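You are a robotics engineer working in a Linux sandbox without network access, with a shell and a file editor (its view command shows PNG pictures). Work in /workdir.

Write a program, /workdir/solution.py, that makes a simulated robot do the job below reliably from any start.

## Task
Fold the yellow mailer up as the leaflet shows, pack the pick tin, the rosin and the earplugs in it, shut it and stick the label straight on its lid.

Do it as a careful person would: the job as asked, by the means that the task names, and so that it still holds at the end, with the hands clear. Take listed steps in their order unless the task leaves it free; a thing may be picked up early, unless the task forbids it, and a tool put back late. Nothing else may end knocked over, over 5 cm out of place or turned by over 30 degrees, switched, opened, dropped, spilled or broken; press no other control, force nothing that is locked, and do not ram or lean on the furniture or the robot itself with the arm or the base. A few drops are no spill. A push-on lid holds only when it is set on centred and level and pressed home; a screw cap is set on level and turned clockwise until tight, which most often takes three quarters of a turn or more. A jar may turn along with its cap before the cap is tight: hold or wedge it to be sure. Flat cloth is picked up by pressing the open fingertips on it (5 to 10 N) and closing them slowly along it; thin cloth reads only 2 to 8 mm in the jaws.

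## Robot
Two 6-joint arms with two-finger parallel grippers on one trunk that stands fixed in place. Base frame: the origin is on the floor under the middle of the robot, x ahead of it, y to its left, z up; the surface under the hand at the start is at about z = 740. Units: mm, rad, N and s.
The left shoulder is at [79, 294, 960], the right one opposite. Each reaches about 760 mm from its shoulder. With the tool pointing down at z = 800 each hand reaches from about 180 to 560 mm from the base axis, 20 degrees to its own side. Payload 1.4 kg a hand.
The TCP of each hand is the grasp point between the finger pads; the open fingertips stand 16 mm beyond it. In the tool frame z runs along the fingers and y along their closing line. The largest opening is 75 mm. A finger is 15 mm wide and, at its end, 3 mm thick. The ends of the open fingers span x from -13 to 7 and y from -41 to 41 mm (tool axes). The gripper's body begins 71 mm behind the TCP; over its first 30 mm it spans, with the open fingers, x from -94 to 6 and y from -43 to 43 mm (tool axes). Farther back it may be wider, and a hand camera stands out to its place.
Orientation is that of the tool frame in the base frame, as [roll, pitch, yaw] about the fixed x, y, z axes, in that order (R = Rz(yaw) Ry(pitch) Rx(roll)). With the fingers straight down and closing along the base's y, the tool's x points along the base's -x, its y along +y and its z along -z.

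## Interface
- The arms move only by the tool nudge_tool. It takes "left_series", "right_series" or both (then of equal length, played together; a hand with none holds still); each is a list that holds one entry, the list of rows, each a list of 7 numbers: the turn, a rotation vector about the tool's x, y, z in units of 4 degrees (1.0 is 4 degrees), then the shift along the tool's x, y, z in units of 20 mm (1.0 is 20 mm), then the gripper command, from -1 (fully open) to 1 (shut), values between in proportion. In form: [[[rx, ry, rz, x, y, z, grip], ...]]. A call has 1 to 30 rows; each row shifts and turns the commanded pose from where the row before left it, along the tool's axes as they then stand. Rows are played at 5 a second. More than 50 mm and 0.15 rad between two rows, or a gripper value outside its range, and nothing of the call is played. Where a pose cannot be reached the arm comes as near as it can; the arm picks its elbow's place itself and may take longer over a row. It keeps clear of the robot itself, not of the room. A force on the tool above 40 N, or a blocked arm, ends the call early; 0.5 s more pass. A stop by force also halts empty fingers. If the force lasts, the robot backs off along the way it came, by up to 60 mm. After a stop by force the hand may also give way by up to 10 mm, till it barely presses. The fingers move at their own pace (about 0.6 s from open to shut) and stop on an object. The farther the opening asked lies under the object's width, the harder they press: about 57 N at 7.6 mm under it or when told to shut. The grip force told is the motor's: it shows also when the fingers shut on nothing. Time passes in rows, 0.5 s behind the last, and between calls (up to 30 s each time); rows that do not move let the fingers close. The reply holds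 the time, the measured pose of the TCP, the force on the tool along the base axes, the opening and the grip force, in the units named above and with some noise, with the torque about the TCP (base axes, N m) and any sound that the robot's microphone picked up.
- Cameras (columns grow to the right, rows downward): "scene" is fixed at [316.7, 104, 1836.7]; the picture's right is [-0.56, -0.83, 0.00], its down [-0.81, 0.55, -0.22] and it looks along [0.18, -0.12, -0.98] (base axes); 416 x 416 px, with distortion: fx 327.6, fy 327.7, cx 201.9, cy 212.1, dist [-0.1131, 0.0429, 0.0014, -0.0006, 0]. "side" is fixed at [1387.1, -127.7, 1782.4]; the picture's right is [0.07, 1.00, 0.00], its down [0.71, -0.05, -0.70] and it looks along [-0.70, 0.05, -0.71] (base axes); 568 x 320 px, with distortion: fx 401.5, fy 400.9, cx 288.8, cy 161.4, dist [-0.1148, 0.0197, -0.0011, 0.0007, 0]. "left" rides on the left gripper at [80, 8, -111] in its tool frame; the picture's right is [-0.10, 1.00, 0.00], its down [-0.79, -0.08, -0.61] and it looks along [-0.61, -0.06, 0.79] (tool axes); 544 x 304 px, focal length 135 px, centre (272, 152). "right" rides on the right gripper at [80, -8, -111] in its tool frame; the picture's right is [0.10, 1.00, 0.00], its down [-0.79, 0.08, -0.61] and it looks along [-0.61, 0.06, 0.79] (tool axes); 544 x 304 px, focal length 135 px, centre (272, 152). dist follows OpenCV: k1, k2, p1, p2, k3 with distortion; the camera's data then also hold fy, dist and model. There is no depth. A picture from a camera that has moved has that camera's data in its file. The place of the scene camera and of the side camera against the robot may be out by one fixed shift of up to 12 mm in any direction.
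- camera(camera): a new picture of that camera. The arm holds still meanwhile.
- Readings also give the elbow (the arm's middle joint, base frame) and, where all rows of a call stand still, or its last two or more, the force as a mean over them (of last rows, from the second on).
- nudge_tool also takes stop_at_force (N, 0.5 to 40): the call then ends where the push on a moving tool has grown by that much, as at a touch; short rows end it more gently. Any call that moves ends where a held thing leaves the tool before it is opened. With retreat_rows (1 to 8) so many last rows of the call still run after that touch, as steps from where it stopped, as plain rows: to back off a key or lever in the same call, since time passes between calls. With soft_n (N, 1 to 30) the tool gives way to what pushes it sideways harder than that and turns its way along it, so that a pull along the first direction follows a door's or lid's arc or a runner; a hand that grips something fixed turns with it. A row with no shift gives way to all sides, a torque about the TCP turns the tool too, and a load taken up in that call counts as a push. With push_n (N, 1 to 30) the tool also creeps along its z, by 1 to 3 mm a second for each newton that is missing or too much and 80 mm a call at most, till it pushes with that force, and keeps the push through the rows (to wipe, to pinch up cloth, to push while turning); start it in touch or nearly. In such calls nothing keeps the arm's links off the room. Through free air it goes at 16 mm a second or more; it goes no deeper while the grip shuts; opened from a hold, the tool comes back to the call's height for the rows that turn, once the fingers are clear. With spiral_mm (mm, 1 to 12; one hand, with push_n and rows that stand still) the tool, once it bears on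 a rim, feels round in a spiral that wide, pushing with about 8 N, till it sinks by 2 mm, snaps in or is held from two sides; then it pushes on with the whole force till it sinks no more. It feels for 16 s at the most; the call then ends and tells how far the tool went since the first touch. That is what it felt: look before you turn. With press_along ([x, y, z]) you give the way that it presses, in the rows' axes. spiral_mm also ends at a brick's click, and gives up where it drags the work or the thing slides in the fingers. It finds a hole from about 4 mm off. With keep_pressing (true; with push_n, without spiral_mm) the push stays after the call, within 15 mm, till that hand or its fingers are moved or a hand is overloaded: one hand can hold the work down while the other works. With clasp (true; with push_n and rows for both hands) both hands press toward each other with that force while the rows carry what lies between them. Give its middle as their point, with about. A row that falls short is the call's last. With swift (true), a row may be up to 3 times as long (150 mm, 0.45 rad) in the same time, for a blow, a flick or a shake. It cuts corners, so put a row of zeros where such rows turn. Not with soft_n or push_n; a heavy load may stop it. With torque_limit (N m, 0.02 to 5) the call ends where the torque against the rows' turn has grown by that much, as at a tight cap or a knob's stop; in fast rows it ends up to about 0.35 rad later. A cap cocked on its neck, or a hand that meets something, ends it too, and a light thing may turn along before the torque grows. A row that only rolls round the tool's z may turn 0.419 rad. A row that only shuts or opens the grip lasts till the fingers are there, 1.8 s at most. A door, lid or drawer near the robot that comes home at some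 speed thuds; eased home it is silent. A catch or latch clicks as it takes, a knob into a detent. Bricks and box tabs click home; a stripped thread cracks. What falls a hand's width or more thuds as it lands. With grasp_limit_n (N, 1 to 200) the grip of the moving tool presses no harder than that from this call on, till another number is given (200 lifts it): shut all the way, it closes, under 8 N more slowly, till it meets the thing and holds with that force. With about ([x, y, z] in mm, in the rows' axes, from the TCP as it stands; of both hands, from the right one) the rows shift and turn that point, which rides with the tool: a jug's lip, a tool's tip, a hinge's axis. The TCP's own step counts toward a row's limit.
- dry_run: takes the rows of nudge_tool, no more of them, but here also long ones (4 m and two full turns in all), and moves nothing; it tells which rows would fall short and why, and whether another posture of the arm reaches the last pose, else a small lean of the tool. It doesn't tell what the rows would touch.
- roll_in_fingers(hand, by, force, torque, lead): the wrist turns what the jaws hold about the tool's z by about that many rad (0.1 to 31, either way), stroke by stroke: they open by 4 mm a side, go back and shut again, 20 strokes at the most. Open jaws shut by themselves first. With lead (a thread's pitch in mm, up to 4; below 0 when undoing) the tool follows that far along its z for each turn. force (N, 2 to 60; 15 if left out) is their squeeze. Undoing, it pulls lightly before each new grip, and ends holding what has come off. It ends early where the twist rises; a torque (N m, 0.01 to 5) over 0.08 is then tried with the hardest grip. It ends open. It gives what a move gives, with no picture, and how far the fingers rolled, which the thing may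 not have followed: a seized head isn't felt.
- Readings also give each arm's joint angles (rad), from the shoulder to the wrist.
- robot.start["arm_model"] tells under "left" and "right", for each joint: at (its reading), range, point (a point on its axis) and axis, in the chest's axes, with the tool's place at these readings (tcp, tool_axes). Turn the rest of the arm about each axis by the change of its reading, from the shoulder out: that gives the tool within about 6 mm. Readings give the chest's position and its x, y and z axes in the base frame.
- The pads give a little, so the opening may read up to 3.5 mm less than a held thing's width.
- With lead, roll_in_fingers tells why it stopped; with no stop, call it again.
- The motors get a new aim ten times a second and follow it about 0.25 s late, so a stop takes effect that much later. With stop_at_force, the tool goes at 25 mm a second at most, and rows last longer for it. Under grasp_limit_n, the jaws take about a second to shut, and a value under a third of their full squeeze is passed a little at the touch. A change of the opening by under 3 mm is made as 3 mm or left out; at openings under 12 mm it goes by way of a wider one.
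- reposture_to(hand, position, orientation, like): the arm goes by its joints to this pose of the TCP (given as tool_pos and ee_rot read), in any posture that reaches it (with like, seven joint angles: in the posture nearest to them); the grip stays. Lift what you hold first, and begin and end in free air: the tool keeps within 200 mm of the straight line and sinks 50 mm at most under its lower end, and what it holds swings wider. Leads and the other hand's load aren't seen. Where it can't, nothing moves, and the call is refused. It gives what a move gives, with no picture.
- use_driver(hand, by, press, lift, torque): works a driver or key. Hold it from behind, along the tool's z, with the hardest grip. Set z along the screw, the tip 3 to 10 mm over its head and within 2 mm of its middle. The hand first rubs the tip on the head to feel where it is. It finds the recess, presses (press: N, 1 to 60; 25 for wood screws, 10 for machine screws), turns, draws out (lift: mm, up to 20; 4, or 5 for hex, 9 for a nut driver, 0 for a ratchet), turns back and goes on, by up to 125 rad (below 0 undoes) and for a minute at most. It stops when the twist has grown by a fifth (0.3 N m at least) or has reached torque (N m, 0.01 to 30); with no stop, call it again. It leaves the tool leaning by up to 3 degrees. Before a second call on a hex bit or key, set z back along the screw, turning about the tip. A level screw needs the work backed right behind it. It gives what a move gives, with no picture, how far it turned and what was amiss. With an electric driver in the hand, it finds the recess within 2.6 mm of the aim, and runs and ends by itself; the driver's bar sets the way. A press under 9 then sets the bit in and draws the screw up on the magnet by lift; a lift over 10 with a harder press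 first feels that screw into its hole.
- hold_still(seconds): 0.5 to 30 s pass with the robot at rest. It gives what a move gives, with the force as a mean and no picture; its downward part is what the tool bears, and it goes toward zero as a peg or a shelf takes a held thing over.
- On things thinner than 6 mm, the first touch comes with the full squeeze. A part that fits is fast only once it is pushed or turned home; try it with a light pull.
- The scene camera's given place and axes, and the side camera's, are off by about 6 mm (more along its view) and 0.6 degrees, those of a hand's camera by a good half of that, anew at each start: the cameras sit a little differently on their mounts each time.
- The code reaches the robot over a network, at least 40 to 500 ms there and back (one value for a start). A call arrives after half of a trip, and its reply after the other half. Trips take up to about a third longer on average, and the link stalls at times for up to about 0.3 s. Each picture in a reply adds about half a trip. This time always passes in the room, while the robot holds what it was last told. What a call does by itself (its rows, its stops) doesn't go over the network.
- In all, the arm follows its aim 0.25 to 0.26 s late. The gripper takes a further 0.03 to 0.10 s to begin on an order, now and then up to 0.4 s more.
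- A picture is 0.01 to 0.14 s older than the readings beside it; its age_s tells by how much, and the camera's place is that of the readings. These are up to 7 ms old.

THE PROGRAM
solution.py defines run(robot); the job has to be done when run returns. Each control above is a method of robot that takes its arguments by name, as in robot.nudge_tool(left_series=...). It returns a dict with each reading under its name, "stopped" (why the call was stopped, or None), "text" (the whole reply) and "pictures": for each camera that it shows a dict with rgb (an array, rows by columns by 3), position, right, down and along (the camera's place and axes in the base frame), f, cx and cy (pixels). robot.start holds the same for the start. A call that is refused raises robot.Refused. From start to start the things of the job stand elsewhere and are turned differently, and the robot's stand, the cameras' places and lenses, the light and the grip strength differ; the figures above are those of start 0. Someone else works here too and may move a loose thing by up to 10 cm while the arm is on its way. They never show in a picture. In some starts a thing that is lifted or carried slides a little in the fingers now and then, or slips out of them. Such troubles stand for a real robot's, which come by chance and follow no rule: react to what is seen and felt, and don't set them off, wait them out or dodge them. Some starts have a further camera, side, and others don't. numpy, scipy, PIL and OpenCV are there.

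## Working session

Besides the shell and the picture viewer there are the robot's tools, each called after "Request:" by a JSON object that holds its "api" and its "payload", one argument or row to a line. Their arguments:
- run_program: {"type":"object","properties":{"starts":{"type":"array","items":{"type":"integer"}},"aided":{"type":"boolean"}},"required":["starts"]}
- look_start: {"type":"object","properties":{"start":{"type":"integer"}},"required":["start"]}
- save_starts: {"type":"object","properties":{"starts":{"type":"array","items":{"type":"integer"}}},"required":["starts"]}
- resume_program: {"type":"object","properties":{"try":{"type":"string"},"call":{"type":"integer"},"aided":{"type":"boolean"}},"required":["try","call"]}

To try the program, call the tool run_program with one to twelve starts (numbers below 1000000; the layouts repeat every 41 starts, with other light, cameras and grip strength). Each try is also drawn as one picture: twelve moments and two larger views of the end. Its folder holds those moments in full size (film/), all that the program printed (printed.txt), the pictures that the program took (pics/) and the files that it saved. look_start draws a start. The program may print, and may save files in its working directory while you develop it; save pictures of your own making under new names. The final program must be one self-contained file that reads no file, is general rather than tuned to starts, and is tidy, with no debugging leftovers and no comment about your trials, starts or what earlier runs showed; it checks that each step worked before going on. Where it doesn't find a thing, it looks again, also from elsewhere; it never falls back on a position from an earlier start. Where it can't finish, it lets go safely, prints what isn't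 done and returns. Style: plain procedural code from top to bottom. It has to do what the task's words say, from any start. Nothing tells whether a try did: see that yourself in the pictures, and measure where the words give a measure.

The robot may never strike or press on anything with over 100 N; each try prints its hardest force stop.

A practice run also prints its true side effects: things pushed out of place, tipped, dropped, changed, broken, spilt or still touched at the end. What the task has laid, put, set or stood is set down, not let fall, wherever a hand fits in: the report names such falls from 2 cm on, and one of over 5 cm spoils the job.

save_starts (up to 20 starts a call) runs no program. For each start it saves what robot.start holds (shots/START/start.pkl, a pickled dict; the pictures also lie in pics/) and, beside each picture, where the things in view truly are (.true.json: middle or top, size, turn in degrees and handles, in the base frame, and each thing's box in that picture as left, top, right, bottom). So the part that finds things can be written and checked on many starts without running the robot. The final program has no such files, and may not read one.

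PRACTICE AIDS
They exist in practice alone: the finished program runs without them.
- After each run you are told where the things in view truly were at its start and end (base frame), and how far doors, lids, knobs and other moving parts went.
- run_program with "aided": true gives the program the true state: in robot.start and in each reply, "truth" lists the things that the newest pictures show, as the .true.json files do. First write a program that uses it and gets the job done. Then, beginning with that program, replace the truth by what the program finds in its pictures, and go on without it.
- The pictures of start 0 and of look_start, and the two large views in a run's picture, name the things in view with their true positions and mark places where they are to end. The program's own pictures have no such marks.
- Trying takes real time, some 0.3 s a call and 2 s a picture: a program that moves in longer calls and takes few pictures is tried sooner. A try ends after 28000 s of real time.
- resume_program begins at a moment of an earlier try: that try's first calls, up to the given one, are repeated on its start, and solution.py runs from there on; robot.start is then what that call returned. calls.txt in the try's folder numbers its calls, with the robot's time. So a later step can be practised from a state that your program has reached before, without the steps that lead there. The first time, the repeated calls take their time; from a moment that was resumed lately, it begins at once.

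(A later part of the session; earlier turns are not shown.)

```bash
cd /workdir; cat src/10_motion* src/25_paths*
```

```text
"""Fold the mailer, pack it, shut it and label it.

Lengths are in mm, forces in N, angles of poses and creases in degrees.
"""
import contextlib
import itertools
import re
from collections import namedtuple
from types import SimpleNamespace

import cv2
import numpy as np
from scipy.ndimage import map_coordinates
from scipy.sparse.csgraph import dijkstra
from scipy.spatial.distance import cdist
from scipy.spatial.transform import Rotation

HANDS = ('left', 'right')
SIDE = {'left': 1, 'right': -1}
OTHER = {'left': 'right', 'right': 'left'}
TABLE = 740.0
UP = np.array([0.0, 0.0, 1.0])

S = SimpleNamespace()  # the robot and all that is known so far


class Mishap(Exception):
    """A move did not go as planned; its step may be tried again."""


class GiveUp(Exception):
    """A step of the job cannot be done."""


# ---------------------------------------------------------------- geometry

def turn(axis, rad):
    x, y, z = axis
    k = np.array([[0, -z, y], [z, 0, -x], [-y, x, 0]])
    return np.eye(3) + np.sin(rad) * k + (1 - np.cos(rad)) * k @ k


def rot_x(deg):
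    return turn((1, 0, 0), np.radians(deg))


def rot_y(deg):
    return turn((0, 1, 0), np.radians(deg))


def rot_z(deg):
    return turn((0, 0, 1), np.radians(deg))


def from_vector(vector):
    size = np.linalg.norm(vector)
    return turn(vector / size, size) if size > 1e-12 else np.eye(3)


def to_vector(rot):
    return Rotation.from_matrix(rot).as_rotvec()


def vec(*values):
    return np.array(values, float)


def unit(vector):
    return vector / np.linalg.norm(vector, axis=-1, keepdims=True).clip(1e-9)


def limited(vector, size):
    return unit(vector) * min(np.linalg.norm(vector), size)


def cos(deg):
    return np.cos(np.radians(deg))


def sin(deg):
    return np.sin(np.radians(deg))


def wrap(deg, period=360):
    return (deg + period / 2) % period - period / 2


def tool(yaw=0, tilt=0, roll=0, spin=0):
    """Tool pointing down, its fingers tilted ahead and rolled to the left, all turned by yaw."""
    return rot_z(yaw) @ rot_x(roll) @ rot_y(-tilt) @ np.diag([-1.0, 1, -1]) @ rot_z(spin)


# ---------------------------------------------------------------- arms

JOINTS = [0, 1, 3, 4, 5, 6]                         # the readings that belong to real joints
STIFFNESS = vec(80, 80, 80, 10, 10, 10)             # N m / rad
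STICTION = vec(4.5, 14, 11, 7, 7.5, 7) / 1000       # rad by which a joint trails its aim
TIP = vec(0, 0, 14)                                 # end of the shut fingers in the tool frame
EYE, GAZE = vec(80, 0, -111), vec(-0.61, 0, 0.79)   # place and axis of the hand's camera in the tool frame
OPEN, SHUT = 75, 0
SLACK = 15                                          # degrees that the tool may be off where a joint is at its end
POSTURES = vec(0.5, 0.7, 1.4, 0.7, 1.57, 1.2), vec(0.5, 0.7, 1.4, 0.7, 1.57, -1.2)

Way = namedtuple('Way', 'point rot force tip jaws', defaults=((0, 0, 0), TIP, None))
Box = namedtuple('Box', 'middle yaw size')
STAND = Box(vec(0, 0, 825), 0, (320, 900, 50))      # the plate that carries the arms


def read_arm(hand):
    model = S.reading['arm_model'][hand]
    chest = np.array(S.reading['chest position'])
    return SimpleNamespace(
        at=np.array(model['at'])[JOINTS], limits=np.array(model['range'])[JOINTS],
        points=np.array(model['point'])[JOINTS] + chest, axes=unit(np.array(model['axis'])[JOINTS]),
        tcp=np.array(model['tcp']) + chest, rot=Rotation.from_matrix(np.array(model['tool_axes']).T).as_matrix(),
        offset=np.zeros(6), mount=np.zeros(6), opening=OPEN, load=[], holding=None)


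def forward(hand, q):
    """Place, orientation and Jacobian of the TCP."""
    arm = S.arm[hand]
    rot, shift, points, axes = np.eye(3), np.zeros(3), [], []
    for point, axis, angle in zip(arm.points, arm.axes, q - arm.at):
        points.append(rot @ point + shift)
        axes.append(rot @ axis)
        rot = rot @ turn(axis, angle)
        shift = points[-1] - rot @ point
    tcp = rot @ arm.tcp + shift
    return tcp, rot @ arm.rot, np.vstack([np.cross(axes, tcp - points).T, np.transpose(axes)])


def joint_range(hand):
    arm = S.arm[hand]
    return (arm.limits + arm.offset[:, None] + [0.03, -0.03]).T


def clear_of_stand(way):
    """The way with the tool leaning ahead as far as its camera needs to keep off the robot's stand."""
    lever = way.rot @ (EYE - way.tip)
    eye = way.point + lever
    lack = STAND.size[0] / 2 + 47 - max(0, eye[2] - 885) - eye[0]
    return way._replace(rot=rot_y(np.degrees(max(lack, 0) / max(lever[2], 60))) @ way.rot)


def joints_for(hand, way, near=None, slack=SLACK):
    """Joint angles that put the tip at its point, with the tool turned as asked or at most slack degrees
    otherwise; None where there are none."""
    low, high = joint_range(hand)
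    way, best = clear_of_stand(way), (slack, None)
    for q in (S.arm[hand].goal if near is None else near, *POSTURES):
        for count in range(40):
            tcp, rot, jacobian = forward(hand, q)
            miss, twist = way.point - tcp - rot @ way.tip, to_vector(way.rot @ rot.T)
            weight, damping = (200, 25) if count < 8 else (25, 500)
            jacobian = np.vstack([jacobian[:3] + np.cross(jacobian[3:].T, rot @ way.tip).T, weight * jacobian[3:]])
            for _ in range(2):
                change = np.linalg.solve(jacobian.T @ jacobian + damping * np.eye(6),
                                         jacobian.T @ np.r_[miss, weight * twist])
                jacobian[:, ((q <= low) & (change < 0)) | ((q >= high) & (change > 0))] = 0
            if np.abs(change).max() < 2e-4 and (count > 8 or np.linalg.norm(twist) < 1e-3):
                break
            q = np.clip(q + change * min(1, 0.4 / np.abs(change).max()), low, high)
        askew = np.degrees(np.linalg.norm(twist))
        if np.linalg.norm(miss) < 1.5 and askew < best[0]:
            best = askew, q
            if near is not None or askew < 1:
                break
    return best[1]


def read_joints(hand):
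    return np.array(S.reading[hand + '_joint angles'])[JOINTS]


def read_pose(hand):
    return (np.array(S.reading[hand + '_tool_pos']),
            Rotation.from_euler('xyz', S.reading[hand + '_ee_rot']).as_matrix())


def where(hand, tip=TIP):
    """Where a point of the tool really is, and how the tool is turned."""
    tcp, rot, _ = forward(hand, read_joints(hand) + S.arm[hand].offset)
    return Way(tcp + rot @ tip, rot, tip=tip)


def felt(hand):
    return np.array(S.reading.get(hand + '_mean force', S.reading[hand + '_contact_force']))


def opening(hand):
    return S.reading[hand + '_opening']


def take_over(hand):
    """Plan on from where the arm has come to rest."""
    arm = S.arm[hand]
    arm.aim, arm.goal = read_pose(hand), read_joints(hand) + arm.offset
    arm.force, arm.drift = np.zeros(3), np.zeros(6)


def motor_aim(hand, motors):
    arm = S.arm[hand]
    return *forward(hand, np.clip(motors, *(arm.limits + [0.005, -0.005]).T))[:2], arm.opening


def aim_for(hand, q, force, tip):
    """The pose to command so that the soft arm rests at q while its tip pushes with this force."""
    arm = S.arm[hand]
    arm.drift = np.clip(arm.drift + (q - arm.goal) / 0.004, -1, 1)
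    arm.goal, arm.force = q, force
    _, rot, jacobian = forward(hand, q)
    torque = (jacobian[:3].T @ force + jacobian[3:].T @ np.cross(rot @ tip, force)) / 1000
    motors = q - arm.offset + torque / STIFFNESS + arm.drift * STICTION
    return motor_aim(hand, motors)


def plan(hand, ways, step):
    """Aims that lead the tip along straight lines through these ways."""
    arm, aims = S.arm[hand], []
    for way in ways:
        arm.opening = arm.opening if way.jaws is None else way.jaws
        tcp, rot, _ = forward(hand, arm.goal)
        point, force, swing = tcp + rot @ way.tip, arm.force, to_vector(rot.T @ way.rot)
        rows = np.linalg.norm([way.point - point, swing, way.force - force], axis=1) / (step, 0.1, 4)
        rows = max(1, int(np.ceil(rows.max() - 0.02)))
        for share in np.arange(1, rows + 1) / rows:
            between = Way(point + share * (way.point - point), rot @ from_vector(share * swing), tip=way.tip)
            q = joints_for(hand, between, arm.goal)
            if q is None or np.abs(q - arm.goal).max() > 0.7:
                take_over(hand)
                raise Mishap(f'the {hand} hand cannot reach {np.round(between.point)}')
            aims.append(aim_for(hand, q, force + share * (way.force - force), way.tip))
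    return aims


def in_steps(hand, aims):
    """These aims, with more in between where a row cannot go that far."""
    steps, (start, facing) = [], S.arm[hand].aim
    for tcp, rot, jaws in aims:
        swing = to_vector(facing.T @ rot)
        parts = int(max(np.linalg.norm(tcp - start) / 49, np.linalg.norm(swing) / 0.147)) + 1
        steps += [(start + share * (tcp - start), facing @ from_vector(share * swing), jaws)
                  for share in np.arange(1, parts + 1) / parts]
        start, facing = tcp, rot
    return steps


def row_to(hand, tcp, rot, jaws):
    (start, facing), S.arm[hand].aim = S.arm[hand].aim, (tcp, rot)
    return [*(np.degrees(to_vector(facing.T @ rot)) / 4).tolist(), *(facing.T @ (tcp - start) / 20).tolist(),
            float(1 - 2 * jaws / OPEN)]


def play(aims, rest=0, **options):
    """Play the aims of one or both hands. Any stop takes the aims of both hands away,
    so a hand that holds something down is given its own back."""
    moving, trouble = list(aims), None
    while any(aims.values()) or rest:
        aims = {hand: in_steps(hand, aims[hand]) for hand in aims}
        count, rest = max(map(len, aims.values())) + rest, 0
        for hand, steps in aims.items():
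            steps += (steps[-1:] or [(*S.arm[hand].aim, S.arm[hand].opening)]) * (count - len(steps))
        S.reading = S.robot.nudge_tool(**options, **{hand + '_series': [[row_to(hand, *aim) for aim in steps[:30]]]
                                                     for hand, steps in aims.items()})
        S.clicks += S.reading['text'].count('click')
        stop = S.reading['stopped']
        lost = re.search(r'row (\d+).*held thing left', stop or '')
        aims = {hand: steps[int(lost[1]) - 1 if lost else 30:] for hand, steps in aims.items()}
        if stop:
            for hand in HANDS:
                aims.setdefault(hand, [] if trouble else [(*S.arm[hand].aim, S.arm[hand].opening)])
                S.arm[hand].aim = read_pose(hand)
        if not lost and (stop or 'out of reach' in S.reading['text']):
            for hand in HANDS if trouble else moving:
                take_over(hand)
            aims = {hand: aims[hand] for hand in aims if not trouble and hand not in moving}
            trouble, options = stop or 'a pose was out of reach', {}
    if trouble:
        raise Mishap(trouble)


def move(hand, *ways, step=30, rest=0, jaws=None, **options):
    """Lead the tip along straight lines, by step mm a row."""
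    if jaws is not None:
        S.arm[hand].opening = jaws
    play({hand: plan(hand, ways, step)}, rest, **options)


def plan_swing(hand, ways):
    """Aims that turn all joints evenly from way to way."""
    arm, aims = S.arm[hand], []
    for way in ways:
        start, end = arm.goal, joints_for(hand, way)
        if end is None:
            take_over(hand)
            raise Mishap(f'the {hand} hand cannot reach {np.round(way.point)}')
        rows = int(np.linalg.norm((end - start) * vec(1.3, 1, 1, 1, 1, 1)) / 0.12) + 1
        aims += [aim_for(hand, start + (end - start) * row / rows, np.zeros(3), TIP) for row in range(1, rows + 1)]
    return aims


def swing(hand, *ways, rest=0, jaws=None):
    """Go through free air."""
    if jaws is not None:
        S.arm[hand].opening = jaws
    play({hand: plan_swing(hand, ways)}, rest)


def settle(hand, within=1.5):
    """Take up what the joints' friction has left of the last move."""
    arm = S.arm[hand]
    for _ in range(3):
        miss = arm.goal - arm.offset - read_joints(hand)
        if np.linalg.norm(forward(hand, arm.goal)[0] - where(hand, np.zeros(3)).point) < within:
            return
        off = np.abs(miss) > 0.002
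        onward = arm.drift * miss > 0
        drift = np.where(onward, arm.drift + miss / STICTION, 0.9 * np.sign(miss))
        arm.drift = np.where(off, drift, 0).clip(-2.5, 2.5)
        play({hand: [motor_aim(hand, arm.goal - arm.offset + arm.drift * STICTION)]}, rest=1)


def set_jaws(hand, width, rest=3, **options):
    S.arm[hand].opening = width
    play({hand: []}, rest, **options)


def wait(seconds):
    S.reading = S.robot.hold_still(seconds=seconds)


def begin(robot):
    S.robot, S.reading = robot, robot.start
    S.arm = {hand: read_arm(hand) for hand in HANDS}
    S.things, S.clicks, S.latched = {'stand': STAND}, 0, []
    for hand in HANDS:
        take_over(hand)


# ---------------------------------------------------------------- ways through free air

FINGER = [(0, 2, 10, 6), (-8, 3, -2, 9), (-2, 5, -18, 9), (-20, 4, -14, 9), (-34, 6, -28, 10), (-6, 9, -38, 13),
          (-50, 9, -42, 12), (-28, 12, -52, 15), (-2, 13, -58, 14), (-68, 12, -56, 14), (-88, 13, -62, 13)]
RAIL = [(x, y, -82, 16) for x in (-82, -56, -32, -6) for y in (-37, -12, 12, 37)]
MOTORS = [(-44, 0, -112, 34), (-44, 0, -140, 34), (-44, 0, -168, 34)]
CAMERA = [(82, 0, -112, 22), (52, 0, -120, 12), (28, 0, -122, 12), (2, 0, -122, 14)]


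def arm_balls(hand):
    """Balls that fill an arm's shape: for each joint, the centres and radii of those that it carries."""
    arm = S.arm[hand]
    shoulder, elbow, wrist, hinge = arm.points[1:5]
    knee = wrist + 0.97 * turn(arm.axes[3], 0.24) @ (elbow - wrist)
    fingers = [(x, side * (y + arm.opening / 2), z, radius) for x, y, z, radius in FINGER for side in (1, -1)]
    balls = np.array(fingers + RAIL + MOTORS + CAMERA + arm.load, float)
    return {1: (np.linspace(shoulder, elbow, 7), np.full(7, 44)), 2: (np.linspace(knee, wrist, 8), np.full(8, 38)),
            3: (np.array([hinge + 30 * arm.axes[4], (wrist + hinge) / 2]), np.full(2, 38)),
            5: (arm.tcp + balls[:, :3] @ arm.rot.T, balls[:, 3])}


def balls_at(hand, postures):
    """The balls' centres for each of these postures, and their radii."""
    arm, balls = S.arm[hand], arm_balls(hand)
    rot, shift, centres = np.eye(3)[None], np.zeros((1, 3)), []
    for joint, angles in enumerate((np.atleast_2d(postures) - arm.at).T):
        pivot = rot @ arm.points[joint] + shift
        rot = rot @ Rotation.from_rotvec(np.outer(angles, arm.axes[joint])).as_matrix()
        shift = pivot - rot @ arm.points[joint]
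        if joint in balls:
            centres.append(balls[joint][0] @ rot.transpose(0, 2, 1) + shift[:, None])
    return np.concatenate(centres, axis=1), np.concatenate([radii for _, radii in balls.values()])


def card_distance(points, mailer, skip=()):
    """How far the points are from the mailer; 80 stands for more."""
    distance = np.full(points.shape[:-1], 80.0)
    for name, (rot, shift) in unfold(mailer).items():
        local, corners = (points - shift) @ rot, np.array(PANELS[name].outline, float)
        near = np.linalg.norm(local - local.clip((*corners.min(axis=0), 0), (*corners.max(axis=0), 0)), axis=-1) < 80
        if name not in skip and near.any():
            sides, offsets = np.roll(corners, -1, axis=0) - corners, local[near][:, None, :2] - corners
            cross = sides[:, 0] * offsets[..., 1] - sides[:, 1] * offsets[..., 0]
            shares = ((offsets * sides).sum(axis=-1) / (sides ** 2).sum(axis=-1)).clip(0, 1)
            beside = np.linalg.norm(offsets - shares[..., None] * sides, axis=-1).min(axis=1)
            beside[(cross >= 0).all(axis=1) | (cross <= 0).all(axis=1)] = 0
            distance[near] = np.minimum(distance[near], np.hypot(beside, local[near][:, 2]) - CARD / 2)
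    return distance


def box_distance(points, box):
    local = (points - box.middle) @ rot_z(box.yaw)
    return np.linalg.norm((np.abs(local) - np.array(box.size) / 2).clip(0), axis=-1)


def room(hand, postures, skip=()):
    """For each posture, how far the arm keeps from all around it that is not named in skip."""
    centres, radii = balls_at(hand, postures)
    others, sizes = balls_at(OTHER[hand], S.arm[OTHER[hand]].goal)
    gaps = [(cdist(centres.reshape(-1, 3), others[0]) - sizes).min(axis=1).reshape(centres.shape[:2]),
            card_distance(centres, S.mailer, skip), centres[..., 2] - TABLE + 100 * ('table' in skip)]
    gaps += [box_distance(centres, box) for name, box in S.things.items() if name not in skip]
    return (np.min(gaps, axis=0) - radii).min(axis=1)


def stations(start, end, step):
    return np.linspace(start, end, int(np.linalg.norm((end - start) * vec(1.3, 1, 1, 1, 1, 1)) / step) + 2)


def route(hand, end):
    """The postures of a short way to the end that keeps clear of everything."""
    arm, chance = S.arm[hand], np.random.default_rng(1)
    ends = np.array([arm.goal, end])
    tight, places = room(hand, ends), balls_at(hand, ends)[0]

    def is_clear(postures, margin):
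        away = np.linalg.norm(balls_at(hand, postures)[0][:, None] - places, axis=-1).mean(axis=-1)
        return room(hand, postures) > np.minimum(margin, (tight - 2 + away * margin / 150).min(axis=1))

    if is_clear(stations(*ends, 0.04), 25).all():
        return [end]
    nodes = [*ends, joints_for(hand, home(hand))]
    for posture in ends:
        tcp, rot, _ = forward(hand, posture)
        for back, up, out in itertools.product((0, 50, 110), (0, 50, 120), (0, 100)):
            point = tcp + rot @ TIP - back * rot[:, 2] + (0, SIDE[hand] * out, up)
            nodes.append(joints_for(hand, Way(point, rot), posture))
    nodes = np.array([node for node in nodes if node is not None])
    for margin in (25, 18, 12, 6):
        blend = chance.random((50, 1))
        more = blend * chance.choice(nodes, 50) + (1 - blend) * chance.choice(nodes, 50) + chance.normal(0, 0.2, (50, 6))
        usable = np.vstack([nodes[2:], more.clip(*joint_range(hand))])
        usable = np.vstack([ends, usable[is_clear(usable, margin)]])
        lengths, tried = cdist(usable, usable) + 0.3, set()
        for _ in range(400):
            before, path = dijkstra(lengths, indices=1, return_predecessors=True)[1], [0]
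            while before[path[-1]] >= 0:
                path.append(before[path[-1]])
            if path[-1] != 1:
                break
            legs = [leg for leg in zip(path, path[1:]) if leg not in tried]
            if not legs:
                return usable[path[1:]]
            leg = min(legs, key=min)
            tried.add(leg)
            if not is_clear(stations(*usable[list(leg)], 0.04), margin).all():
                lengths[leg] = lengths[leg[::-1]] = 0
    raise Mishap(f'the {hand} hand finds no free way')


def travel(hand, way, jaws=None, rest=0):
    """Go round all that is in the way; the jaws take their opening on the way."""
    arm, end = S.arm[hand], joints_for(hand, way)
    if end is None:
        raise Mishap(f'the {hand} hand cannot reach {np.round(way.point)}')
    if jaws is not None:
        arm.opening = jaws
    aims = []
    for posture in route(hand, end):
        aims += aims[-1:] + [aim_for(hand, q, np.zeros(3), TIP) for q in stations(arm.goal, posture, 0.12)[1:]]
    play({hand: aims}, rest)
```

```bash
cd /workdir; cat src/20_vision.py
```

```text
# ---------------------------------------------------------------- the mailer
# Its frame: origin on the table under the middle of the bottom, x toward the lid, y to the left.

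CARD = 3.0
DEPTH, WIDTH, HEIGHT = 59.0, 103.4, 74.0    # from the middle to the bottom's creases; height of a wall
LID = 115.6                                 # from the lid's crease to that of the tuck flap

Panel = namedtuple('Panel', 'parent crease outward outline')


def mirrored(half):
    return half + [(x, -y) for x, y in reversed(half)]


def cut_blank():
    """The panels of the flat blank, each after the one that it hangs on."""
    panels = {
        'bottom': Panel(None, None, None, mirrored([(-DEPTH, WIDTH), (DEPTH, WIDTH)])),
        'front': Panel('bottom', (-DEPTH, 0), (-1, 0), mirrored([(-132.5, 11), (-132.5, 100), (-DEPTH, 100)])),
        'back': Panel('bottom', (DEPTH, 0), (1, 0), mirrored([(DEPTH, 100), (132.7, 100)])),
        'lid': Panel('back', (132.7, 0), (1, 0), mirrored([(132.7, 92), (248.3, 92)])),
        'tuck': Panel('lid', (248.3, 0), (1, 0), mirrored([(248.3, 87), (296, 87), (310, 81), (315, 68)]))}
    ear = [(62, 100), (62, 151), (66, 155), (115, 155), (128.5, 131), (131, 100)]
    wing = [(137, 92), (139.5, 108), (149, 125), (165, 142), (184, 156), (219, 156), (241, 92)]
    for hand, side in SIDE.items():
        for name, parent, outline in (
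                ('front ear', 'front', [(-x, y) for x, y in ear]), ('back ear', 'back', ear), ('wing', 'lid', wing),
                ('outer', 'bottom', [(-60, WIDTH), (-60, 177.4), (60, 177.4), (60, WIDTH)]),
                ('rim', hand + ' outer', [(-58, 177.4), (-58, 184.1), (58, 184.1), (58, 177.4)]),
                ('inner', hand + ' rim', [(-56, 184.1), (-53.5, 257), (53.5, 257), (56, 184.1)])):
            outline = [(x, side * y) for x, y in outline]
            panels[f'{hand} {name}'] = Panel(parent, (0, outline[0][1]), (0, side), outline)
    return panels


PANELS = cut_blank()
CREASES = list(PANELS)[1:]


def flat_mailer(x, y, yaw):
    return {'x': x, 'y': y, 'yaw': yaw, **dict.fromkeys(CREASES, 0.0)}


def unfold(mailer):
    """For each panel, the turn and shift that take its place in the blank to its place in the room."""
    frames = {'bottom': (rot_z(mailer['yaw']), vec(mailer['x'], mailer['y'], TABLE + CARD / 2))}
    for name in CREASES:
        panel = PANELS[name]
        rot, shift = frames[panel.parent]
        bend = turn((panel.outward[1], -panel.outward[0], 0), np.radians(mailer[name]))
        pivot = vec(*panel.crease, 0)
        frames[name] = rot @ bend, shift + rot @ (pivot - bend @ pivot)
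    return frames


def on_panel(name, x, y, z=0, mailer=None):
    """The place in the room of a point of the blank; z is its height over the card's middle."""
    rot, shift = unfold(mailer or S.mailer)[name]
    return shift + rot @ (x, y, z)


def edge_samples():
    """Points along the panels' edges: panel number, place in the blank, direction out of the panel."""
    numbers, points, normals = [], [], []
    for number, panel in enumerate(PANELS.values()):
        corners = np.array(panel.outline, float)
        for start, end in zip(corners, np.roll(corners, -1, axis=0)):
            length = np.linalg.norm(end - start)
            normal = vec(end[1] - start[1], start[0] - end[0]) / length
            normal *= np.sign(normal @ (start - corners.mean(axis=0)))
            count = int(length / 6) if length > 12 and abs(start[0] + 132.5) + abs(length - 22) > 1 else 0
            for share in (np.arange(count) + 0.5) / max(count, 1):
                numbers.append(number)
                points.append([*(start + share * (end - start)), 0])
                normals.append([*normal, 0])
    return np.array(numbers), np.array(points), np.array(normals)


EDGE_PANEL, EDGE_POINT, EDGE_NORMAL = edge_samples()


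def placed(mailer, numbers, points):
    rots, shifts = map(np.array, zip(*unfold(mailer).values()))
    return np.einsum('nij,nj->ni', rots[numbers], points) + shifts[numbers]


def card_hits(mailer, origin, targets):
    """For rays from origin through the targets, the share of the way at which each panel is met."""
    hits = np.full((len(PANELS), len(targets)), np.inf)
    for number, (name, (rot, shift)) in enumerate(unfold(mailer).items()):
        start, way = (origin - shift) @ rot, (targets - origin) @ rot
        share = -start[2] / np.where(np.abs(way[:, 2]) < 1e-9, 1e-9, way[:, 2])
        corners = np.array(PANELS[name].outline, float)
        sides = np.roll(corners, -1, axis=0) - corners
        offsets = (start[:2] + share[:, None] * way[:, :2])[:, None] - corners
        cross = sides[:, 0] * offsets[..., 1] - sides[:, 1] * offsets[..., 0]
        inside = ((cross >= 0).all(axis=1) | (cross <= 0).all(axis=1)) & (share > 0)
        hits[number, inside] = share[inside]
    return hits


# ---------------------------------------------------------------- pictures

def develop(camera, picture):
    """A picture with its camera's data, maps of brightness and yellow, and votes for card (1) or against (-1)."""
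    view = SimpleNamespace(camera=camera, rgb=picture['rgb'].astype(np.float32), lens=picture.get('dist'),
                           focus=vec(picture['f'], picture.get('fy', picture['f'])),
                           centre=vec(picture['cx'], picture['cy']))
    axes = np.array([picture['right'], picture['down'], picture['along']]).T
    view.place, view.axes = np.array(picture['position']), Rotation.from_matrix(axes).as_matrix()
    if camera in HANDS:
        tcp, rot = read_pose(camera)
        view.joints, view.seat = read_joints(camera), (rot.T @ (view.place - tcp), rot.T @ view.axes)
        view.place, view.axes = camera_pose(view, S.arm[camera].offset, S.arm[camera].mount)
    red, green, blue = np.moveaxis(view.rgb, 2, 0)
    view.bright, view.chroma = (red + green) / 2, (red + green) / 2 - blue
    view.yellow = (view.chroma > 0.5 * view.bright + 5) & (green > 0.55 * red) & (green < 1.1 * red)
    red, green, blue = np.moveaxis(cv2.blur(view.rgb, (3, 3)), 2, 0)
    view.yellow |= (blue < green * (0.25 + view.bright / 700) - 1) & (green > np.maximum(7, 0.33 * red)) & (green < 1.1 * red)
    view.free = ~behind_arms(view) | view.yellow
    view.votes = np.where(view.yellow, 1, -1.0 * view.free * np.clip(view.bright / 60, 0.3, 1))
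    return view


def behind_arms(view):
    """The pixels in which an arm may be."""
    mask = np.zeros(view.bright.shape, np.uint8)
    for hand in HANDS:
        centres, radii = balls_at(hand, read_joints(hand) + S.arm[hand].offset)
        for centre, radius in zip(centres[0], radii + 3):
            sight = centre - view.place
            if sight @ view.axes[:, 2] > radius + 10:
                across = radius * unit(np.cross(sight, view.axes[:, 1] + 0.01))
                ring = [centre + turn(unit(sight), angle) @ across for angle in np.arange(0, 6.2, 0.7)]
                cv2.fillConvexPoly(mask, project(view, np.array(ring)).astype(np.int32), 1)
    return mask > 0


def camera_pose(view, offset, mount):
    tcp, rot, _ = forward(view.camera, view.joints + offset)
    return tcp + rot @ (view.seat[0] + mount[:3]), rot @ from_vector(mount[3:]) @ view.seat[1]


def snap(camera):
    return develop(camera, S.robot.camera(camera=camera)['pictures'][camera])


def project(view, points, pose=None):
    place, axes = pose or (view.place, view.axes)
    local = (points - place) @ axes
    flat = local[..., :2] / np.maximum(local[..., 2:], 1e-3)
    if view.lens is not None:
        square = np.minimum((flat ** 2).sum(axis=-1, keepdims=True), 1.5)
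        flat = flat * (1 + view.lens[0] * square + view.lens[1] * square ** 2)
    return (flat * view.focus + view.centre).clip(-5000, 5000)


def sample(image, pixels):
    return map_coordinates(image, [pixels[..., 1], pixels[..., 0]], output=np.float32, order=1, cval=np.nan)


def peak(strength, steps, reach):
    """For each line of samples, where its strongest edge lies, and how strong it is."""
    best = (strength / (1 + (steps / reach) ** 2)).argmax(axis=1)
    weight = strength ** 2 * (np.abs(np.arange(len(steps)) - best[:, None]) <= 2)
    return (weight * steps).sum(axis=1) / (weight.sum(axis=1) + 1e-9), strength[np.arange(len(best)), best]


def least_squares(residual, start, spread, scale, rounds=4):
    """Robust fit of parameters that are known to lie near zero by about spread; also gives their doubt."""
    values = start
    for _ in range(rounds):
        miss = residual(values)
        slope = np.array([residual(values + step) - miss for step in np.diag(spread * 1e-3)]).T * 1e3
        weight = 1 / (1 + (miss / scale) ** 2) / scale ** 2
        normal = slope.T @ (slope * weight[:, None]) + np.eye(len(values))
        values = values - spread * np.linalg.solve(normal, slope.T @ (weight * miss) + values / spread)
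    return values, spread * np.sqrt(np.diag(np.linalg.inv(normal)))


def outline_in(view, mailer, pose=None):
    """The mailer's visible edge points: their numbers, places in the blank, pixels, outward directions
    in the picture, and whether more card lies behind them."""
    place, axes = pose or (view.place, view.axes)
    middle = placed(mailer, EDGE_PANEL, EDGE_POINT)
    out, up = (placed(mailer, EDGE_PANEL, EDGE_POINT + way) - middle for way in (EDGE_NORMAL, UP))
    along = np.cross(out, up)
    across = unit(np.cross(along, middle - place))
    across *= np.sign((across * out).sum(axis=1))[:, None]
    lift = np.sign(((place - middle) * up).sum(axis=1))[:, None] * CARD / 2
    points = middle + up * lift
    pixels = project(view, points, pose)
    tangent = unit(project(view, points + along, pose) - pixels)
    normal = project(view, points + across, pose) - pixels
    normal = unit(normal - tangent * (normal * tangent).sum(axis=1)[:, None])
    distance = np.linalg.norm(points - place, axis=1)
    hidden = (card_hits(mailer, place, points) < 1 - 6 / distance).any(axis=0)
    beyond = card_hits(mailer, place, points + across * (2 + distance[:, None] / 100))
    rots, shifts = (np.array(part)[beyond.argmin(axis=0)] for part in zip(*unfold(mailer).values()))
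    backed = np.isfinite(beyond.min(axis=0))
    joined = backed & (np.abs(((points - shifts) * rots[:, :, 2]).sum(axis=1)) < 10)
    keep = ~hidden & ~joined & ((points - place) @ axes[:, 2] > 20) & (sample(view.free, pixels) > 0.5)
    return EDGE_PANEL[keep], (EDGE_POINT + UP * lift)[keep], pixels[keep], normal[keep], backed[keep]


def match_outline(view, mailer, reach, pose=None):
    """Find the mailer's edges within reach pixels of where they are expected: the silhouette by the end of
    the yellow and, from near by, edges in front of more card by the change of shade."""
    numbers, points, pixels, normals, backed = outline_in(view, mailer, pose)
    steps = np.arange(-reach - 2, reach + 3.1, 0.5)
    lines = pixels[:, None] + normals[:, None] * steps[:, None]
    chroma, bright = sample(view.chroma, lines), sample(view.bright, lines)
    yellow = sample(view.yellow, lines) > 0.5
    border = yellow[:, :-10] & ~yellow[:, 10:] & (sample(view.free, lines) > 0.5)[:, 7:-3]
    fall = np.nan_to_num(chroma[:, 3:-7] - chroma[:, 5:-5]).clip(0)
    shade = np.nan_to_num(np.abs(bright[:, 3:-7] - bright[:, 5:-5])) * (reach < 5)
    shift, strength = peak(np.where(backed[:, None], shade * (yellow[:, :-10] & yellow[:, 10:]), fall * border),
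                           steps[4:-6], reach)
    good = strength > 8
    return numbers[good], points[good], (pixels + normals * shift[:, None])[good], normals[good]


def fit_camera(view, mailer):
    """Where the camera must be for its picture to show this mailer; None if it does not."""
    def moved(change):
        return view.place + change[:3], from_vector(change[3:]) @ view.axes

    def residual(change):
        return ((project(view, points, moved(change)) - pixels) * normals).sum(axis=1)

    change = np.zeros(6)
    for reach in (20, 12, 7, 4, 2.5):
        numbers, points, pixels, normals = match_outline(view, mailer, reach, moved(change))
        if len(points) < 50:
            return None
        points = placed(mailer, numbers, points)
        change, _ = least_squares(residual, change, vec(30, 30, 30, 0.1, 0.1, 0.1), reach / 4)
    return moved(change) if np.median(np.abs(residual(change))) < 0.6 else None


def top_view(view, image, height, step):
    """An image laid out on the plane at this height: rows along x from 0, columns along y from -700."""
    x, y = np.meshgrid(np.arange(0, 900, step), np.arange(-700, 700, step), indexing='ij')
    return sample(image, project(view, np.dstack([x, y, np.full(x.shape, height)])))


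def best_place(votes, step, outlines, yaws, border):
    """Where in a top view a shape has most votes for it and most against in the border around it.
    outlines gives its polygons for a yaw. Gives the score, up to 1, and x, y and yaw."""
    best = (-1, 0, 0, 0)
    for yaw in yaws:
        polygons = outlines(yaw)
        half = int((max(np.abs(polygon).max() for polygon in polygons) + border) / step) + 2
        shape = np.zeros((2 * half + 1, 2 * half + 1), np.float32)
        for polygon in polygons:
            cv2.fillPoly(shape, [np.round(polygon[:, 1::-1] / step + half).astype(np.int32)], 1)
        pattern = 2 * shape - cv2.dilate(shape, np.ones((2 * border // step + 1,) * 2))
        padded = cv2.copyMakeBorder(votes.astype(np.float32), half, half, half, half, cv2.BORDER_CONSTANT)
        _, score, _, (column, row) = cv2.minMaxLoc(cv2.matchTemplate(padded, pattern, cv2.TM_CCORR))
        best = max(best, (score / np.abs(pattern).sum(), row * step, column * step - 700, yaw))
    return best


def find_blank(views):
    """The rough place of the flat blank, and how well it fits there."""
    def outlines(yaw):
        return [np.array(panel.outline) @ rot_z(yaw)[:2, :2].T for panel in PANELS.values()]

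    votes = sum(np.nan_to_num(top_view(view, view.votes, TABLE, 5)) for view in views)
    score, *place = best_place(np.sign(votes), 5, outlines, range(-180, 180, 3), 25)
    return score, flat_mailer(*place)


def fit_arms(views, mailer):
    """Find the joints' zero errors and the cameras' seats from views of the flat blank.
    Gives the blank's place and the share of the views that agree."""
    def residual(values):
        shift, misses = vec(*values[24:26], 0), []
        for view, (place, axes) in seen:
            own = values[:12] if view.camera == 'left' else values[12:24]
            model, facing = camera_pose(view, own[:6], own[6:])
            place, axes = middle + shift + rot_z(values[26]) @ (place - middle), rot_z(values[26]) @ axes
            misses += [place - model + 170 * (axes - facing)[:, 2], 250 * to_vector(axes @ facing.T)]
        return np.concatenate(misses)

    middle = vec(mailer['x'], mailer['y'], 0)
    seen = [(view, pose) for view in views if (pose := fit_camera(view, mailer))]
    if min(sum(view.camera == hand for view, _ in seen) for hand in HANDS) < 4:
        return mailer, 0
    own = [0.02, 0.015, 0.015, 0.03, 0.03, 0.03, 2, 2, 2, 0.007, 0.007, 0.007]
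    values, spread = np.zeros(27), vec(*own, *own, 30, 30, 5)
    for scale in (20, 5, 1.5):
        values, _ = least_squares(residual, values, spread, scale, rounds=2)
    for hand, own in zip(HANDS, (values[:12], values[12:24])):
        S.arm[hand].goal = S.arm[hand].goal + own[:6] - S.arm[hand].offset
        S.arm[hand].offset, S.arm[hand].mount = own[:6], own[6:]
    agree = np.mean(np.abs(residual(values)).reshape(-1, 6).max(axis=1) < 6)
    return flat_mailer(*(vec(mailer['x'], mailer['y'], mailer['yaw']) + values[24:])), agree


def search_place(views, mailer):
    """The mailer moved to where its silhouette has most yellow inside and least outside."""
    start = best = vec(mailer['x'], mailer['y'], mailer['yaw'])
    for step, count in ((20, 6), (6, 3)):
        mailer = {**mailer, **dict(zip(('x', 'y', 'yaw'), best))}
        shifts, turns = np.arange(-count, count + 1) * step, np.arange(-count, count + 1) * step / 4
        places = best + np.array(list(itertools.product(shifts, shifts, turns)))
        scores = -np.linalg.norm((places - start) * (1, 1, 3), axis=1) / 3000
        for view in views:
            numbers, points, _, normals, backed = (part[::3] for part in outline_in(view, mailer))
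            local = placed({**mailer, 'x': 0, 'y': 0, 'yaw': 0}, numbers, points)
            points = np.tile([local @ rot_z(best[2] + angle).T for angle in turns], (len(shifts) ** 2, 1, 1))
            pixels = project(view, points + (places * (1, 1, 0))[:, None])
            votes = np.pad(cv2.GaussianBlur(view.votes, (0, 0), step / 5), 1)
            for side in (-1, 1):
                at = (pixels + side * step / 3 * normals + 1.5).astype(int).clip(0, np.array(votes.shape[::-1]) - 1)
                scores += votes[at[..., 1], at[..., 0]] @ np.where(backed, 0.5, -side) / 400
        best = places[scores.argmax()]
    return {**mailer, **dict(zip(('x', 'y', 'yaw'), best))}


def misfits(view, states):
    """For each state of the mailer, how many pixels do not fit it: yellow ones beside the card, others
    on it, and ones of another shade than the rest of their panel. Only where the states differ is looked."""
    points = np.array([placed(state, EDGE_PANEL, EDGE_POINT) for state in states])
    moving = np.ptp(points, axis=0).max(axis=1) > 1
    region = np.zeros(view.bright.shape, np.uint8)
    cv2.fillConvexPoly(region, cv2.convexHull(project(view, points[:, moving]).reshape(-1, 2).astype(np.int32)), 1)
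    rows, columns = np.nonzero(cv2.dilate(region, np.ones((9, 9))) & view.free & (view.bright > 30))
    stride = len(rows) // 1200 + 1
    rows, columns = rows[::stride], columns[::stride]
    rays = np.column_stack([(np.column_stack([columns, rows]) - view.centre) / view.focus, np.ones(len(rows))])
    yellow, shade, counts = view.yellow[rows, columns], np.log(view.bright[rows, columns]), []
    for state in states:
        hits = card_hits(state, view.place, view.place + rays @ view.axes.T)
        panels = np.where(np.isfinite(hits.min(axis=0)), hits.argmin(axis=0), -1)
        counts.append(np.sum((panels >= 0) != yellow, dtype=float))
        for panel in np.unique(panels[yellow & (panels >= 0)]):
            own = shade[yellow & (panels == panel)]
            counts[-1] += (np.abs(own - np.median(own)) / 0.3).clip(0, 1).sum()
    return stride * np.array(counts)


def bent(mailer, name, angle):
    """The mailer with a crease at this angle. An inner wall shares a sharp bend with its rim."""
    if name.endswith('inner'):
        rim = 0.69 * max(0, angle - 50)
        return {**mailer, name: angle - rim, name.replace('inner', 'rim'): rim}
    return {**mailer, name: angle}


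def search_creases(views, mailer, names):
    """The mailer with these creases at the angles that fit the views best."""
    for name in names:
        states = [bent(mailer, name, angle) for angle in range(0, 181 if name.endswith('inner') else 111, 6)]
        if name.endswith('outer'):
            states = [bent(state, name.replace('outer', 'inner'), angle)
                      for state in states[:17:2] for angle in range(0, 181, 20)]
        costs = sum(misfits(view, [mailer] + states) for view in views)
        mailer = states[costs[1:].argmin()] if costs[1:].min() < costs[0] - 20 else mailer
    return mailer


def refine(views, mailer, creases):
    """Fit the mailer's place and these creases to the edges in the views; each camera may be a little askew."""
    def changed(values):
        return {**mailer, **{name: mailer[name] + value for name, value in zip(names, values)}}

    def poses(values):
        askew = values[len(names):].reshape(-1, 3)
        return [(view.place, from_vector(vector) @ view.axes) for view, vector in zip(views, askew)]

    def residual(values):
        return np.concatenate([
            ((project(view, placed(changed(values), numbers, points), pose) - pixels) * normals).sum(axis=1)
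            for view, pose, (numbers, points, pixels, normals) in zip(views, poses(values), matches)])

    names = ['x', 'y', 'yaw', *creases]
    spread = vec(8, 8, 3, *[4] * len(creases), *[0.001] * 3 * len(views))
    values = np.zeros(len(spread))
    for reach in (8, 4, 2.5):
        matches = [match_outline(view, changed(values), reach, pose) for view, pose in zip(views, poses(values))]
        values, _ = least_squares(residual, values, spread, max(1, reach / 3), rounds=2)
    return changed(values)


def agreement(views, mailer):
    """The share of the mailer's silhouette that is seen where it should be."""
    seen = expected = 0
    for view in views:
        _, _, pixels, normals, backed = outline_in(view, mailer)
        inside, outside = (sample(view.votes, pixels + side * 3 * normals) for side in (-1, 1))
        seen, expected = seen + np.sum(~backed & (inside > 0) & (outside <= 0)), expected + np.sum(~backed)
    return seen / (expected + 20)


def track(views, mailer, changed):
    """The mailer as the views show it. changed names the creases that may be far from what is expected."""
    mailer = refine(views, search_place(views, mailer), ())
    for _ in range(3):
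        before, mailer = mailer, search_creases(views, mailer, changed)
        if mailer is before:
            break
        mailer = refine(views, search_place(views, mailer), ())
    loose = [name for name in (*changed, 'front', 'back') if mailer[name] > 10] + ['lid'] * int(mailer['back'] > 30)
    return refine(views, mailer, list(dict.fromkeys(loose)))
```

```bash
cd /workdir; cat src/30_survey.py src/35_things.py src/38_observe.py
```

```text
# ---------------------------------------------------------------- getting one's bearings

def hand_tool(hand, yaw=0, tilt=0, roll=0, spin=0):
    """The orientation for the left hand, or its mirror image for the right."""
    side = SIDE[hand]
    return tool(side * yaw, tilt, side * roll, side * spin)


def home(hand):
    return Way(vec(260, SIDE[hand] * 330, 960), hand_tool(hand, 0, 10))


def looking_at(target, rot, distance):
    return Way(np.array(target, float), rot, tip=EYE + distance * GAZE)


def look(hand, way, jaws=None):
    (travel if hasattr(S, 'mailer') else swing)(hand, way, jaws=jaws, rest=1)
    return snap(hand)


def survey():
    """Find the blank and learn from it how far each arm is from where it reads."""
    for attempt in range(4):
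        play({hand: plan_swing(hand, [home(hand)]) for hand in HANDS})
        views = [snap('scene')] * (attempt > 0)
        for hand in HANDS:
            views.append(look(hand, Way(vec(330, SIDE[hand] * (170 - 30 * attempt), 960), hand_tool(hand, -25))))
            swing(hand, home(hand))
        score, mailer = find_blank(views)
        if score < 0.45:
            continue
        target, views = on_panel('bottom', 30, 0, mailer=mailer), []
        for hand in HANDS:
            for *angles, aside in ((-30, 0, 0, 0, 0), (-20, 10, 0, 70, 0), (-20, 15, -30, 90, 60), (0, 10, -45, 0, -40),
                                   (-40, 30, 0, -30, 0), (-30, 10, 0, -80, 0), (-30, -15, 0, 0, 100)):
                rot = hand_tool(hand, *angles)
                distance = (TABLE + 95 - target[2] + (rot @ (EYE - TIP))[2]) / -(rot @ GAZE)[2]
                for nearer in (0, 50, 100, 150):
                    way = looking_at(target + (0, SIDE[hand] * (aside + nearer), 0), rot, min(distance, 330))
                    way = way._replace(point=way.point + UP * max(0, distance - 330) * -(rot @ GAZE)[2])
                    if joints_for(hand, way, slack=1) is not None:
                        views.append(look(hand, way))
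                        break
            swing(hand, home(hand))
        mailer, agree = fit_arms(views, mailer)
        if agree > 0.85:
            S.mailer = mailer
            return
    raise GiveUp('the flat mailer was not found')


# ---------------------------------------------------------------- the things to pack and the label

ITEMS = {'rosin': (72, 44, 16), 'earplugs': (74, 46, 17), 'pick tin': (95, 57, 16)}
LABEL, FEEDER = (90, 64, 0), (124, 124, 76)
LABEL_HEIGHT = 75


def table_colour(view):
    x, y = np.meshgrid(np.arange(300, 600, 15), np.arange(-450, 450, 15))
    pixels = project(view, np.dstack([x, y, np.full(x.shape, TABLE)]))
    colours = np.dstack([sample(plane, pixels) for plane in np.moveaxis(view.rgb, 2, 0)]).reshape(-1, 3)
    grey = colours[colours.min(axis=1) > np.maximum(40, 0.65 * colours.max(axis=1))]
    return np.median(grey, axis=0) if len(grey) > 20 else vec(120, 115, 110)


def tint(view, name):
    """How much each pixel speaks for a thing's colour (1) or against it (-1). The label is bright on a dark feeder."""
    red, green, blue = np.moveaxis(view.rgb / table_colour(view), 2, 0)
    if name == 'label':
        return ((np.minimum(green, blue) - 0.8) / 0.3).clip(-1, 2.5)
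    own, rest = {'pick tin': (red, green + np.abs(green - blue)), 'earplugs': (green, np.maximum(red, blue)),
                 'rosin': (blue, np.maximum(red, green))}[name]
    return ((own - rest) / (own + 0.2) / 0.1 - 1).clip(-1, 1)


def corners_of(box):
    """The corners of a box's top."""
    signs = np.array([(1, 1, 1), (-1, 1, 1), (-1, -1, 1), (1, -1, 1)])
    return box.middle + signs * box.size / 2 @ rot_z(box.yaw).T


def fit_box(view, colour, box):
    """Fit a box's silhouette to the edges of its colour. Gives the fit and, for each of its four sides,
    the share of it that agrees."""
    def moved(change):
        return Box(box.middle + (*change[:2], 0), box.yaw + change[2], box.size)

    def edge_pixels(change, onward=0.0):
        corners, shares = corners_of(moved(change)), np.linspace(0.22, 0.78, 10)[:, None, None] + onward
        sides = np.roll(corners, -1, axis=0) - corners
        shown = (np.cross(sides, UP) * (view.place - corners)).sum(axis=1) > 0
        return project(view, (corners + shares * sides - np.outer(shown, UP) * box.size[2]).reshape(-1, 3))

    def residual(change):
        return (((edge_pixels(change) - pixels) * normals).sum(axis=1) + change[3]) * (strength > 0.4)

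    change = np.zeros(4)
    for reach in (6, 4, 2.5, 2):
        pixels, steps = edge_pixels(change), np.arange(-reach - 1.5, reach + 1.6, 0.5)
        normals = unit(edge_pixels(change, 0.01) - pixels)[:, ::-1] * (1, -1)
        normals *= np.sign(((pixels - pixels.mean(axis=0)) * normals).sum(axis=1))[:, None]
        amount = sample(colour, pixels[:, None] + normals[:, None] * (steps[:, None] + change[3]))
        shift, strength = peak(np.nan_to_num(amount[:, :-4] - amount[:, 4:]).clip(0), steps[2:-2], reach)
        pixels = pixels + normals * (shift[:, None] + change[3])
        change, _ = least_squares(residual, change, vec(10, 10, 10, 0.5), reach / 3, rounds=2)
    return moved(change), ((strength > 0.4) & (np.abs(residual(change)) < 1.2)).reshape(-1, 4).mean(axis=0)


def find_label(view):
    """Seek the label by the dark top of the feeder round it. Gives its box, or None, and whether that is exact."""
    def outlines(yaw):
        half = [(45, 32), (-15, 32), (-15, 58), (92, 58)]
        return [np.array(mirrored(half)) @ rot_z(yaw)[:2, :2].T]

    dark = ((0.65 - view.bright / table_colour(view)[:2].mean()) / 0.15).clip(-1, 1) * view.free
    votes = np.nan_to_num(top_view(view, dark, TABLE + LABEL_HEIGHT, 3))
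    score, x, y, yaw = best_place(votes, 3, outlines, range(-90, 90, 4), 15)
    box, agree = fit_box(view, tint(view, 'label'), Box(vec(x, y, TABLE + LABEL_HEIGHT), yaw, LABEL))
    return box if score > 0.35 else None, score > 0.45 and np.sort(agree)[1] > 0.65


def find_thing(view, name, near, within):
    """Seek a thing within so far of a place on what it lies on. Gives its box, or None, and whether that is exact."""
    def outlines(yaw):
        return [corners_of(Box(np.zeros(3), yaw, size))]

    size, colour = LABEL if name == 'label' else ITEMS[name], tint(view, name)
    height = near[2] + size[2]
    counts = top_view(view, colour * ((view.bright > 45) | (colour > 0) | (name == 'label')), height, 3)
    votes = cv2.morphologyEx(np.nan_to_num(counts).clip(-1, 1), cv2.MORPH_CLOSE, np.ones((6, 6)))
    rows, columns = np.indices(votes.shape)
    votes[np.hypot(3 * rows - near[0], 3 * columns - 700 - near[1]) > within + 60] = 0
    score, x, y, yaw = best_place(votes, 3, outlines, range(-90, 90, 6), 12)
    box, agree = fit_box(view, colour, Box(vec(x, y, height - size[2] / 2), yaw, size))
    return box._replace(yaw=wrap(box.yaw, 180)) if score > 0.5 else None, score > 0.58 and np.sort(agree)[1] > 0.65


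# ---------------------------------------------------------------- looking at the work

LOOKOUTS = (0, 215, 160, -10, 20), (-60, 240, 190, -25, 5), (20, 260, 200, -15, 10)   # x, y, z, yaw, tilt


def lookout(hand, number=0):
    x, y, z, *angles = LOOKOUTS[number]
    return Way(vec(np.clip(S.mailer['x'], 345, 430) + x, S.mailer['y'] + SIDE[hand] * y, TABLE + z), hand_tool(hand, *angles))


def observe(*changed):
    """Look at the mailer with both hands; changed names the creases that may be far from what is expected.
    As long as the views do not bear out what is made of them, look from elsewhere too."""
    S.views, best = [], (0, None)
    for number in range(len(LOOKOUTS)):
        for hand in HANDS:
            attempt('looking', lambda: travel(hand, lookout(hand, number), None if S.arm[hand].load else OPEN, rest=1))
        S.views += [snap(hand) for hand in HANDS]
        snap('scene')
        doubted = [name for name in CREASES if S.mailer[name] > 10 and not name.endswith('rim')] * (number > 0)
        mailer = track(S.views, S.mailer, list(dict.fromkeys([*changed, *doubted])))
        best = max(best, (agreement(S.views, mailer), mailer), key=lambda pair: pair[0])
        if best[0] > 0.6:
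            break
    if best[0] < 0.4:
        raise GiveUp('the mailer is not to be seen as it should be')
    S.mailer = best[1]


def seek(name, places, floor=TABLE):
    """Find a thing, looking down from one of these places after the other and then from right above it."""
    def look_down(x, y, within):
        above = np.clip(x, 230, 520)
        rot = hand_tool(hand, 0, np.clip((above - 400) / 6, -15, 20))
        view = look(hand, Way(vec(above, y, floor), rot, tip=TIP + (15, 0, 110)), OPEN)
        return find_label(view) if name == 'label' else find_thing(view, name, vec(x, y, floor), within)

    hand = 'right' if name == 'label' else 'left'
    for place in places:
        with contextlib.suppress(Mishap):
            box, exact = look_down(*place, 220)
            if box and (not exact or np.hypot(*(box.middle[:2] - place)) > 50):
                box, exact = look_down(*box.middle[:2], 60)
            if exact:
                return box
    raise GiveUp(f'the {name} was not found')


def seek_item(name):
    known = [S.things.pop(name).middle[:2]] if name in S.things else []
    S.things[name] = seek(name, known + [(380, 290), (260, 320), (520, 300), (400, 430), (400, 170), (560, 160)])
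    return S.things[name]


def seek_label():
    known = [S.label.middle[:2]] if hasattr(S, 'label') else []
    S.label = seek('label', known + [(380, -420), (380, -300), (330, -520), (480, -450)], TABLE + LABEL_HEIGHT)
    middle = S.label.middle + rot_z(S.label.yaw) @ (38, 0, -LABEL_HEIGHT / 2)
    S.things.update(feeder=Box(middle, S.label.yaw, FEEDER), label=S.label)
```

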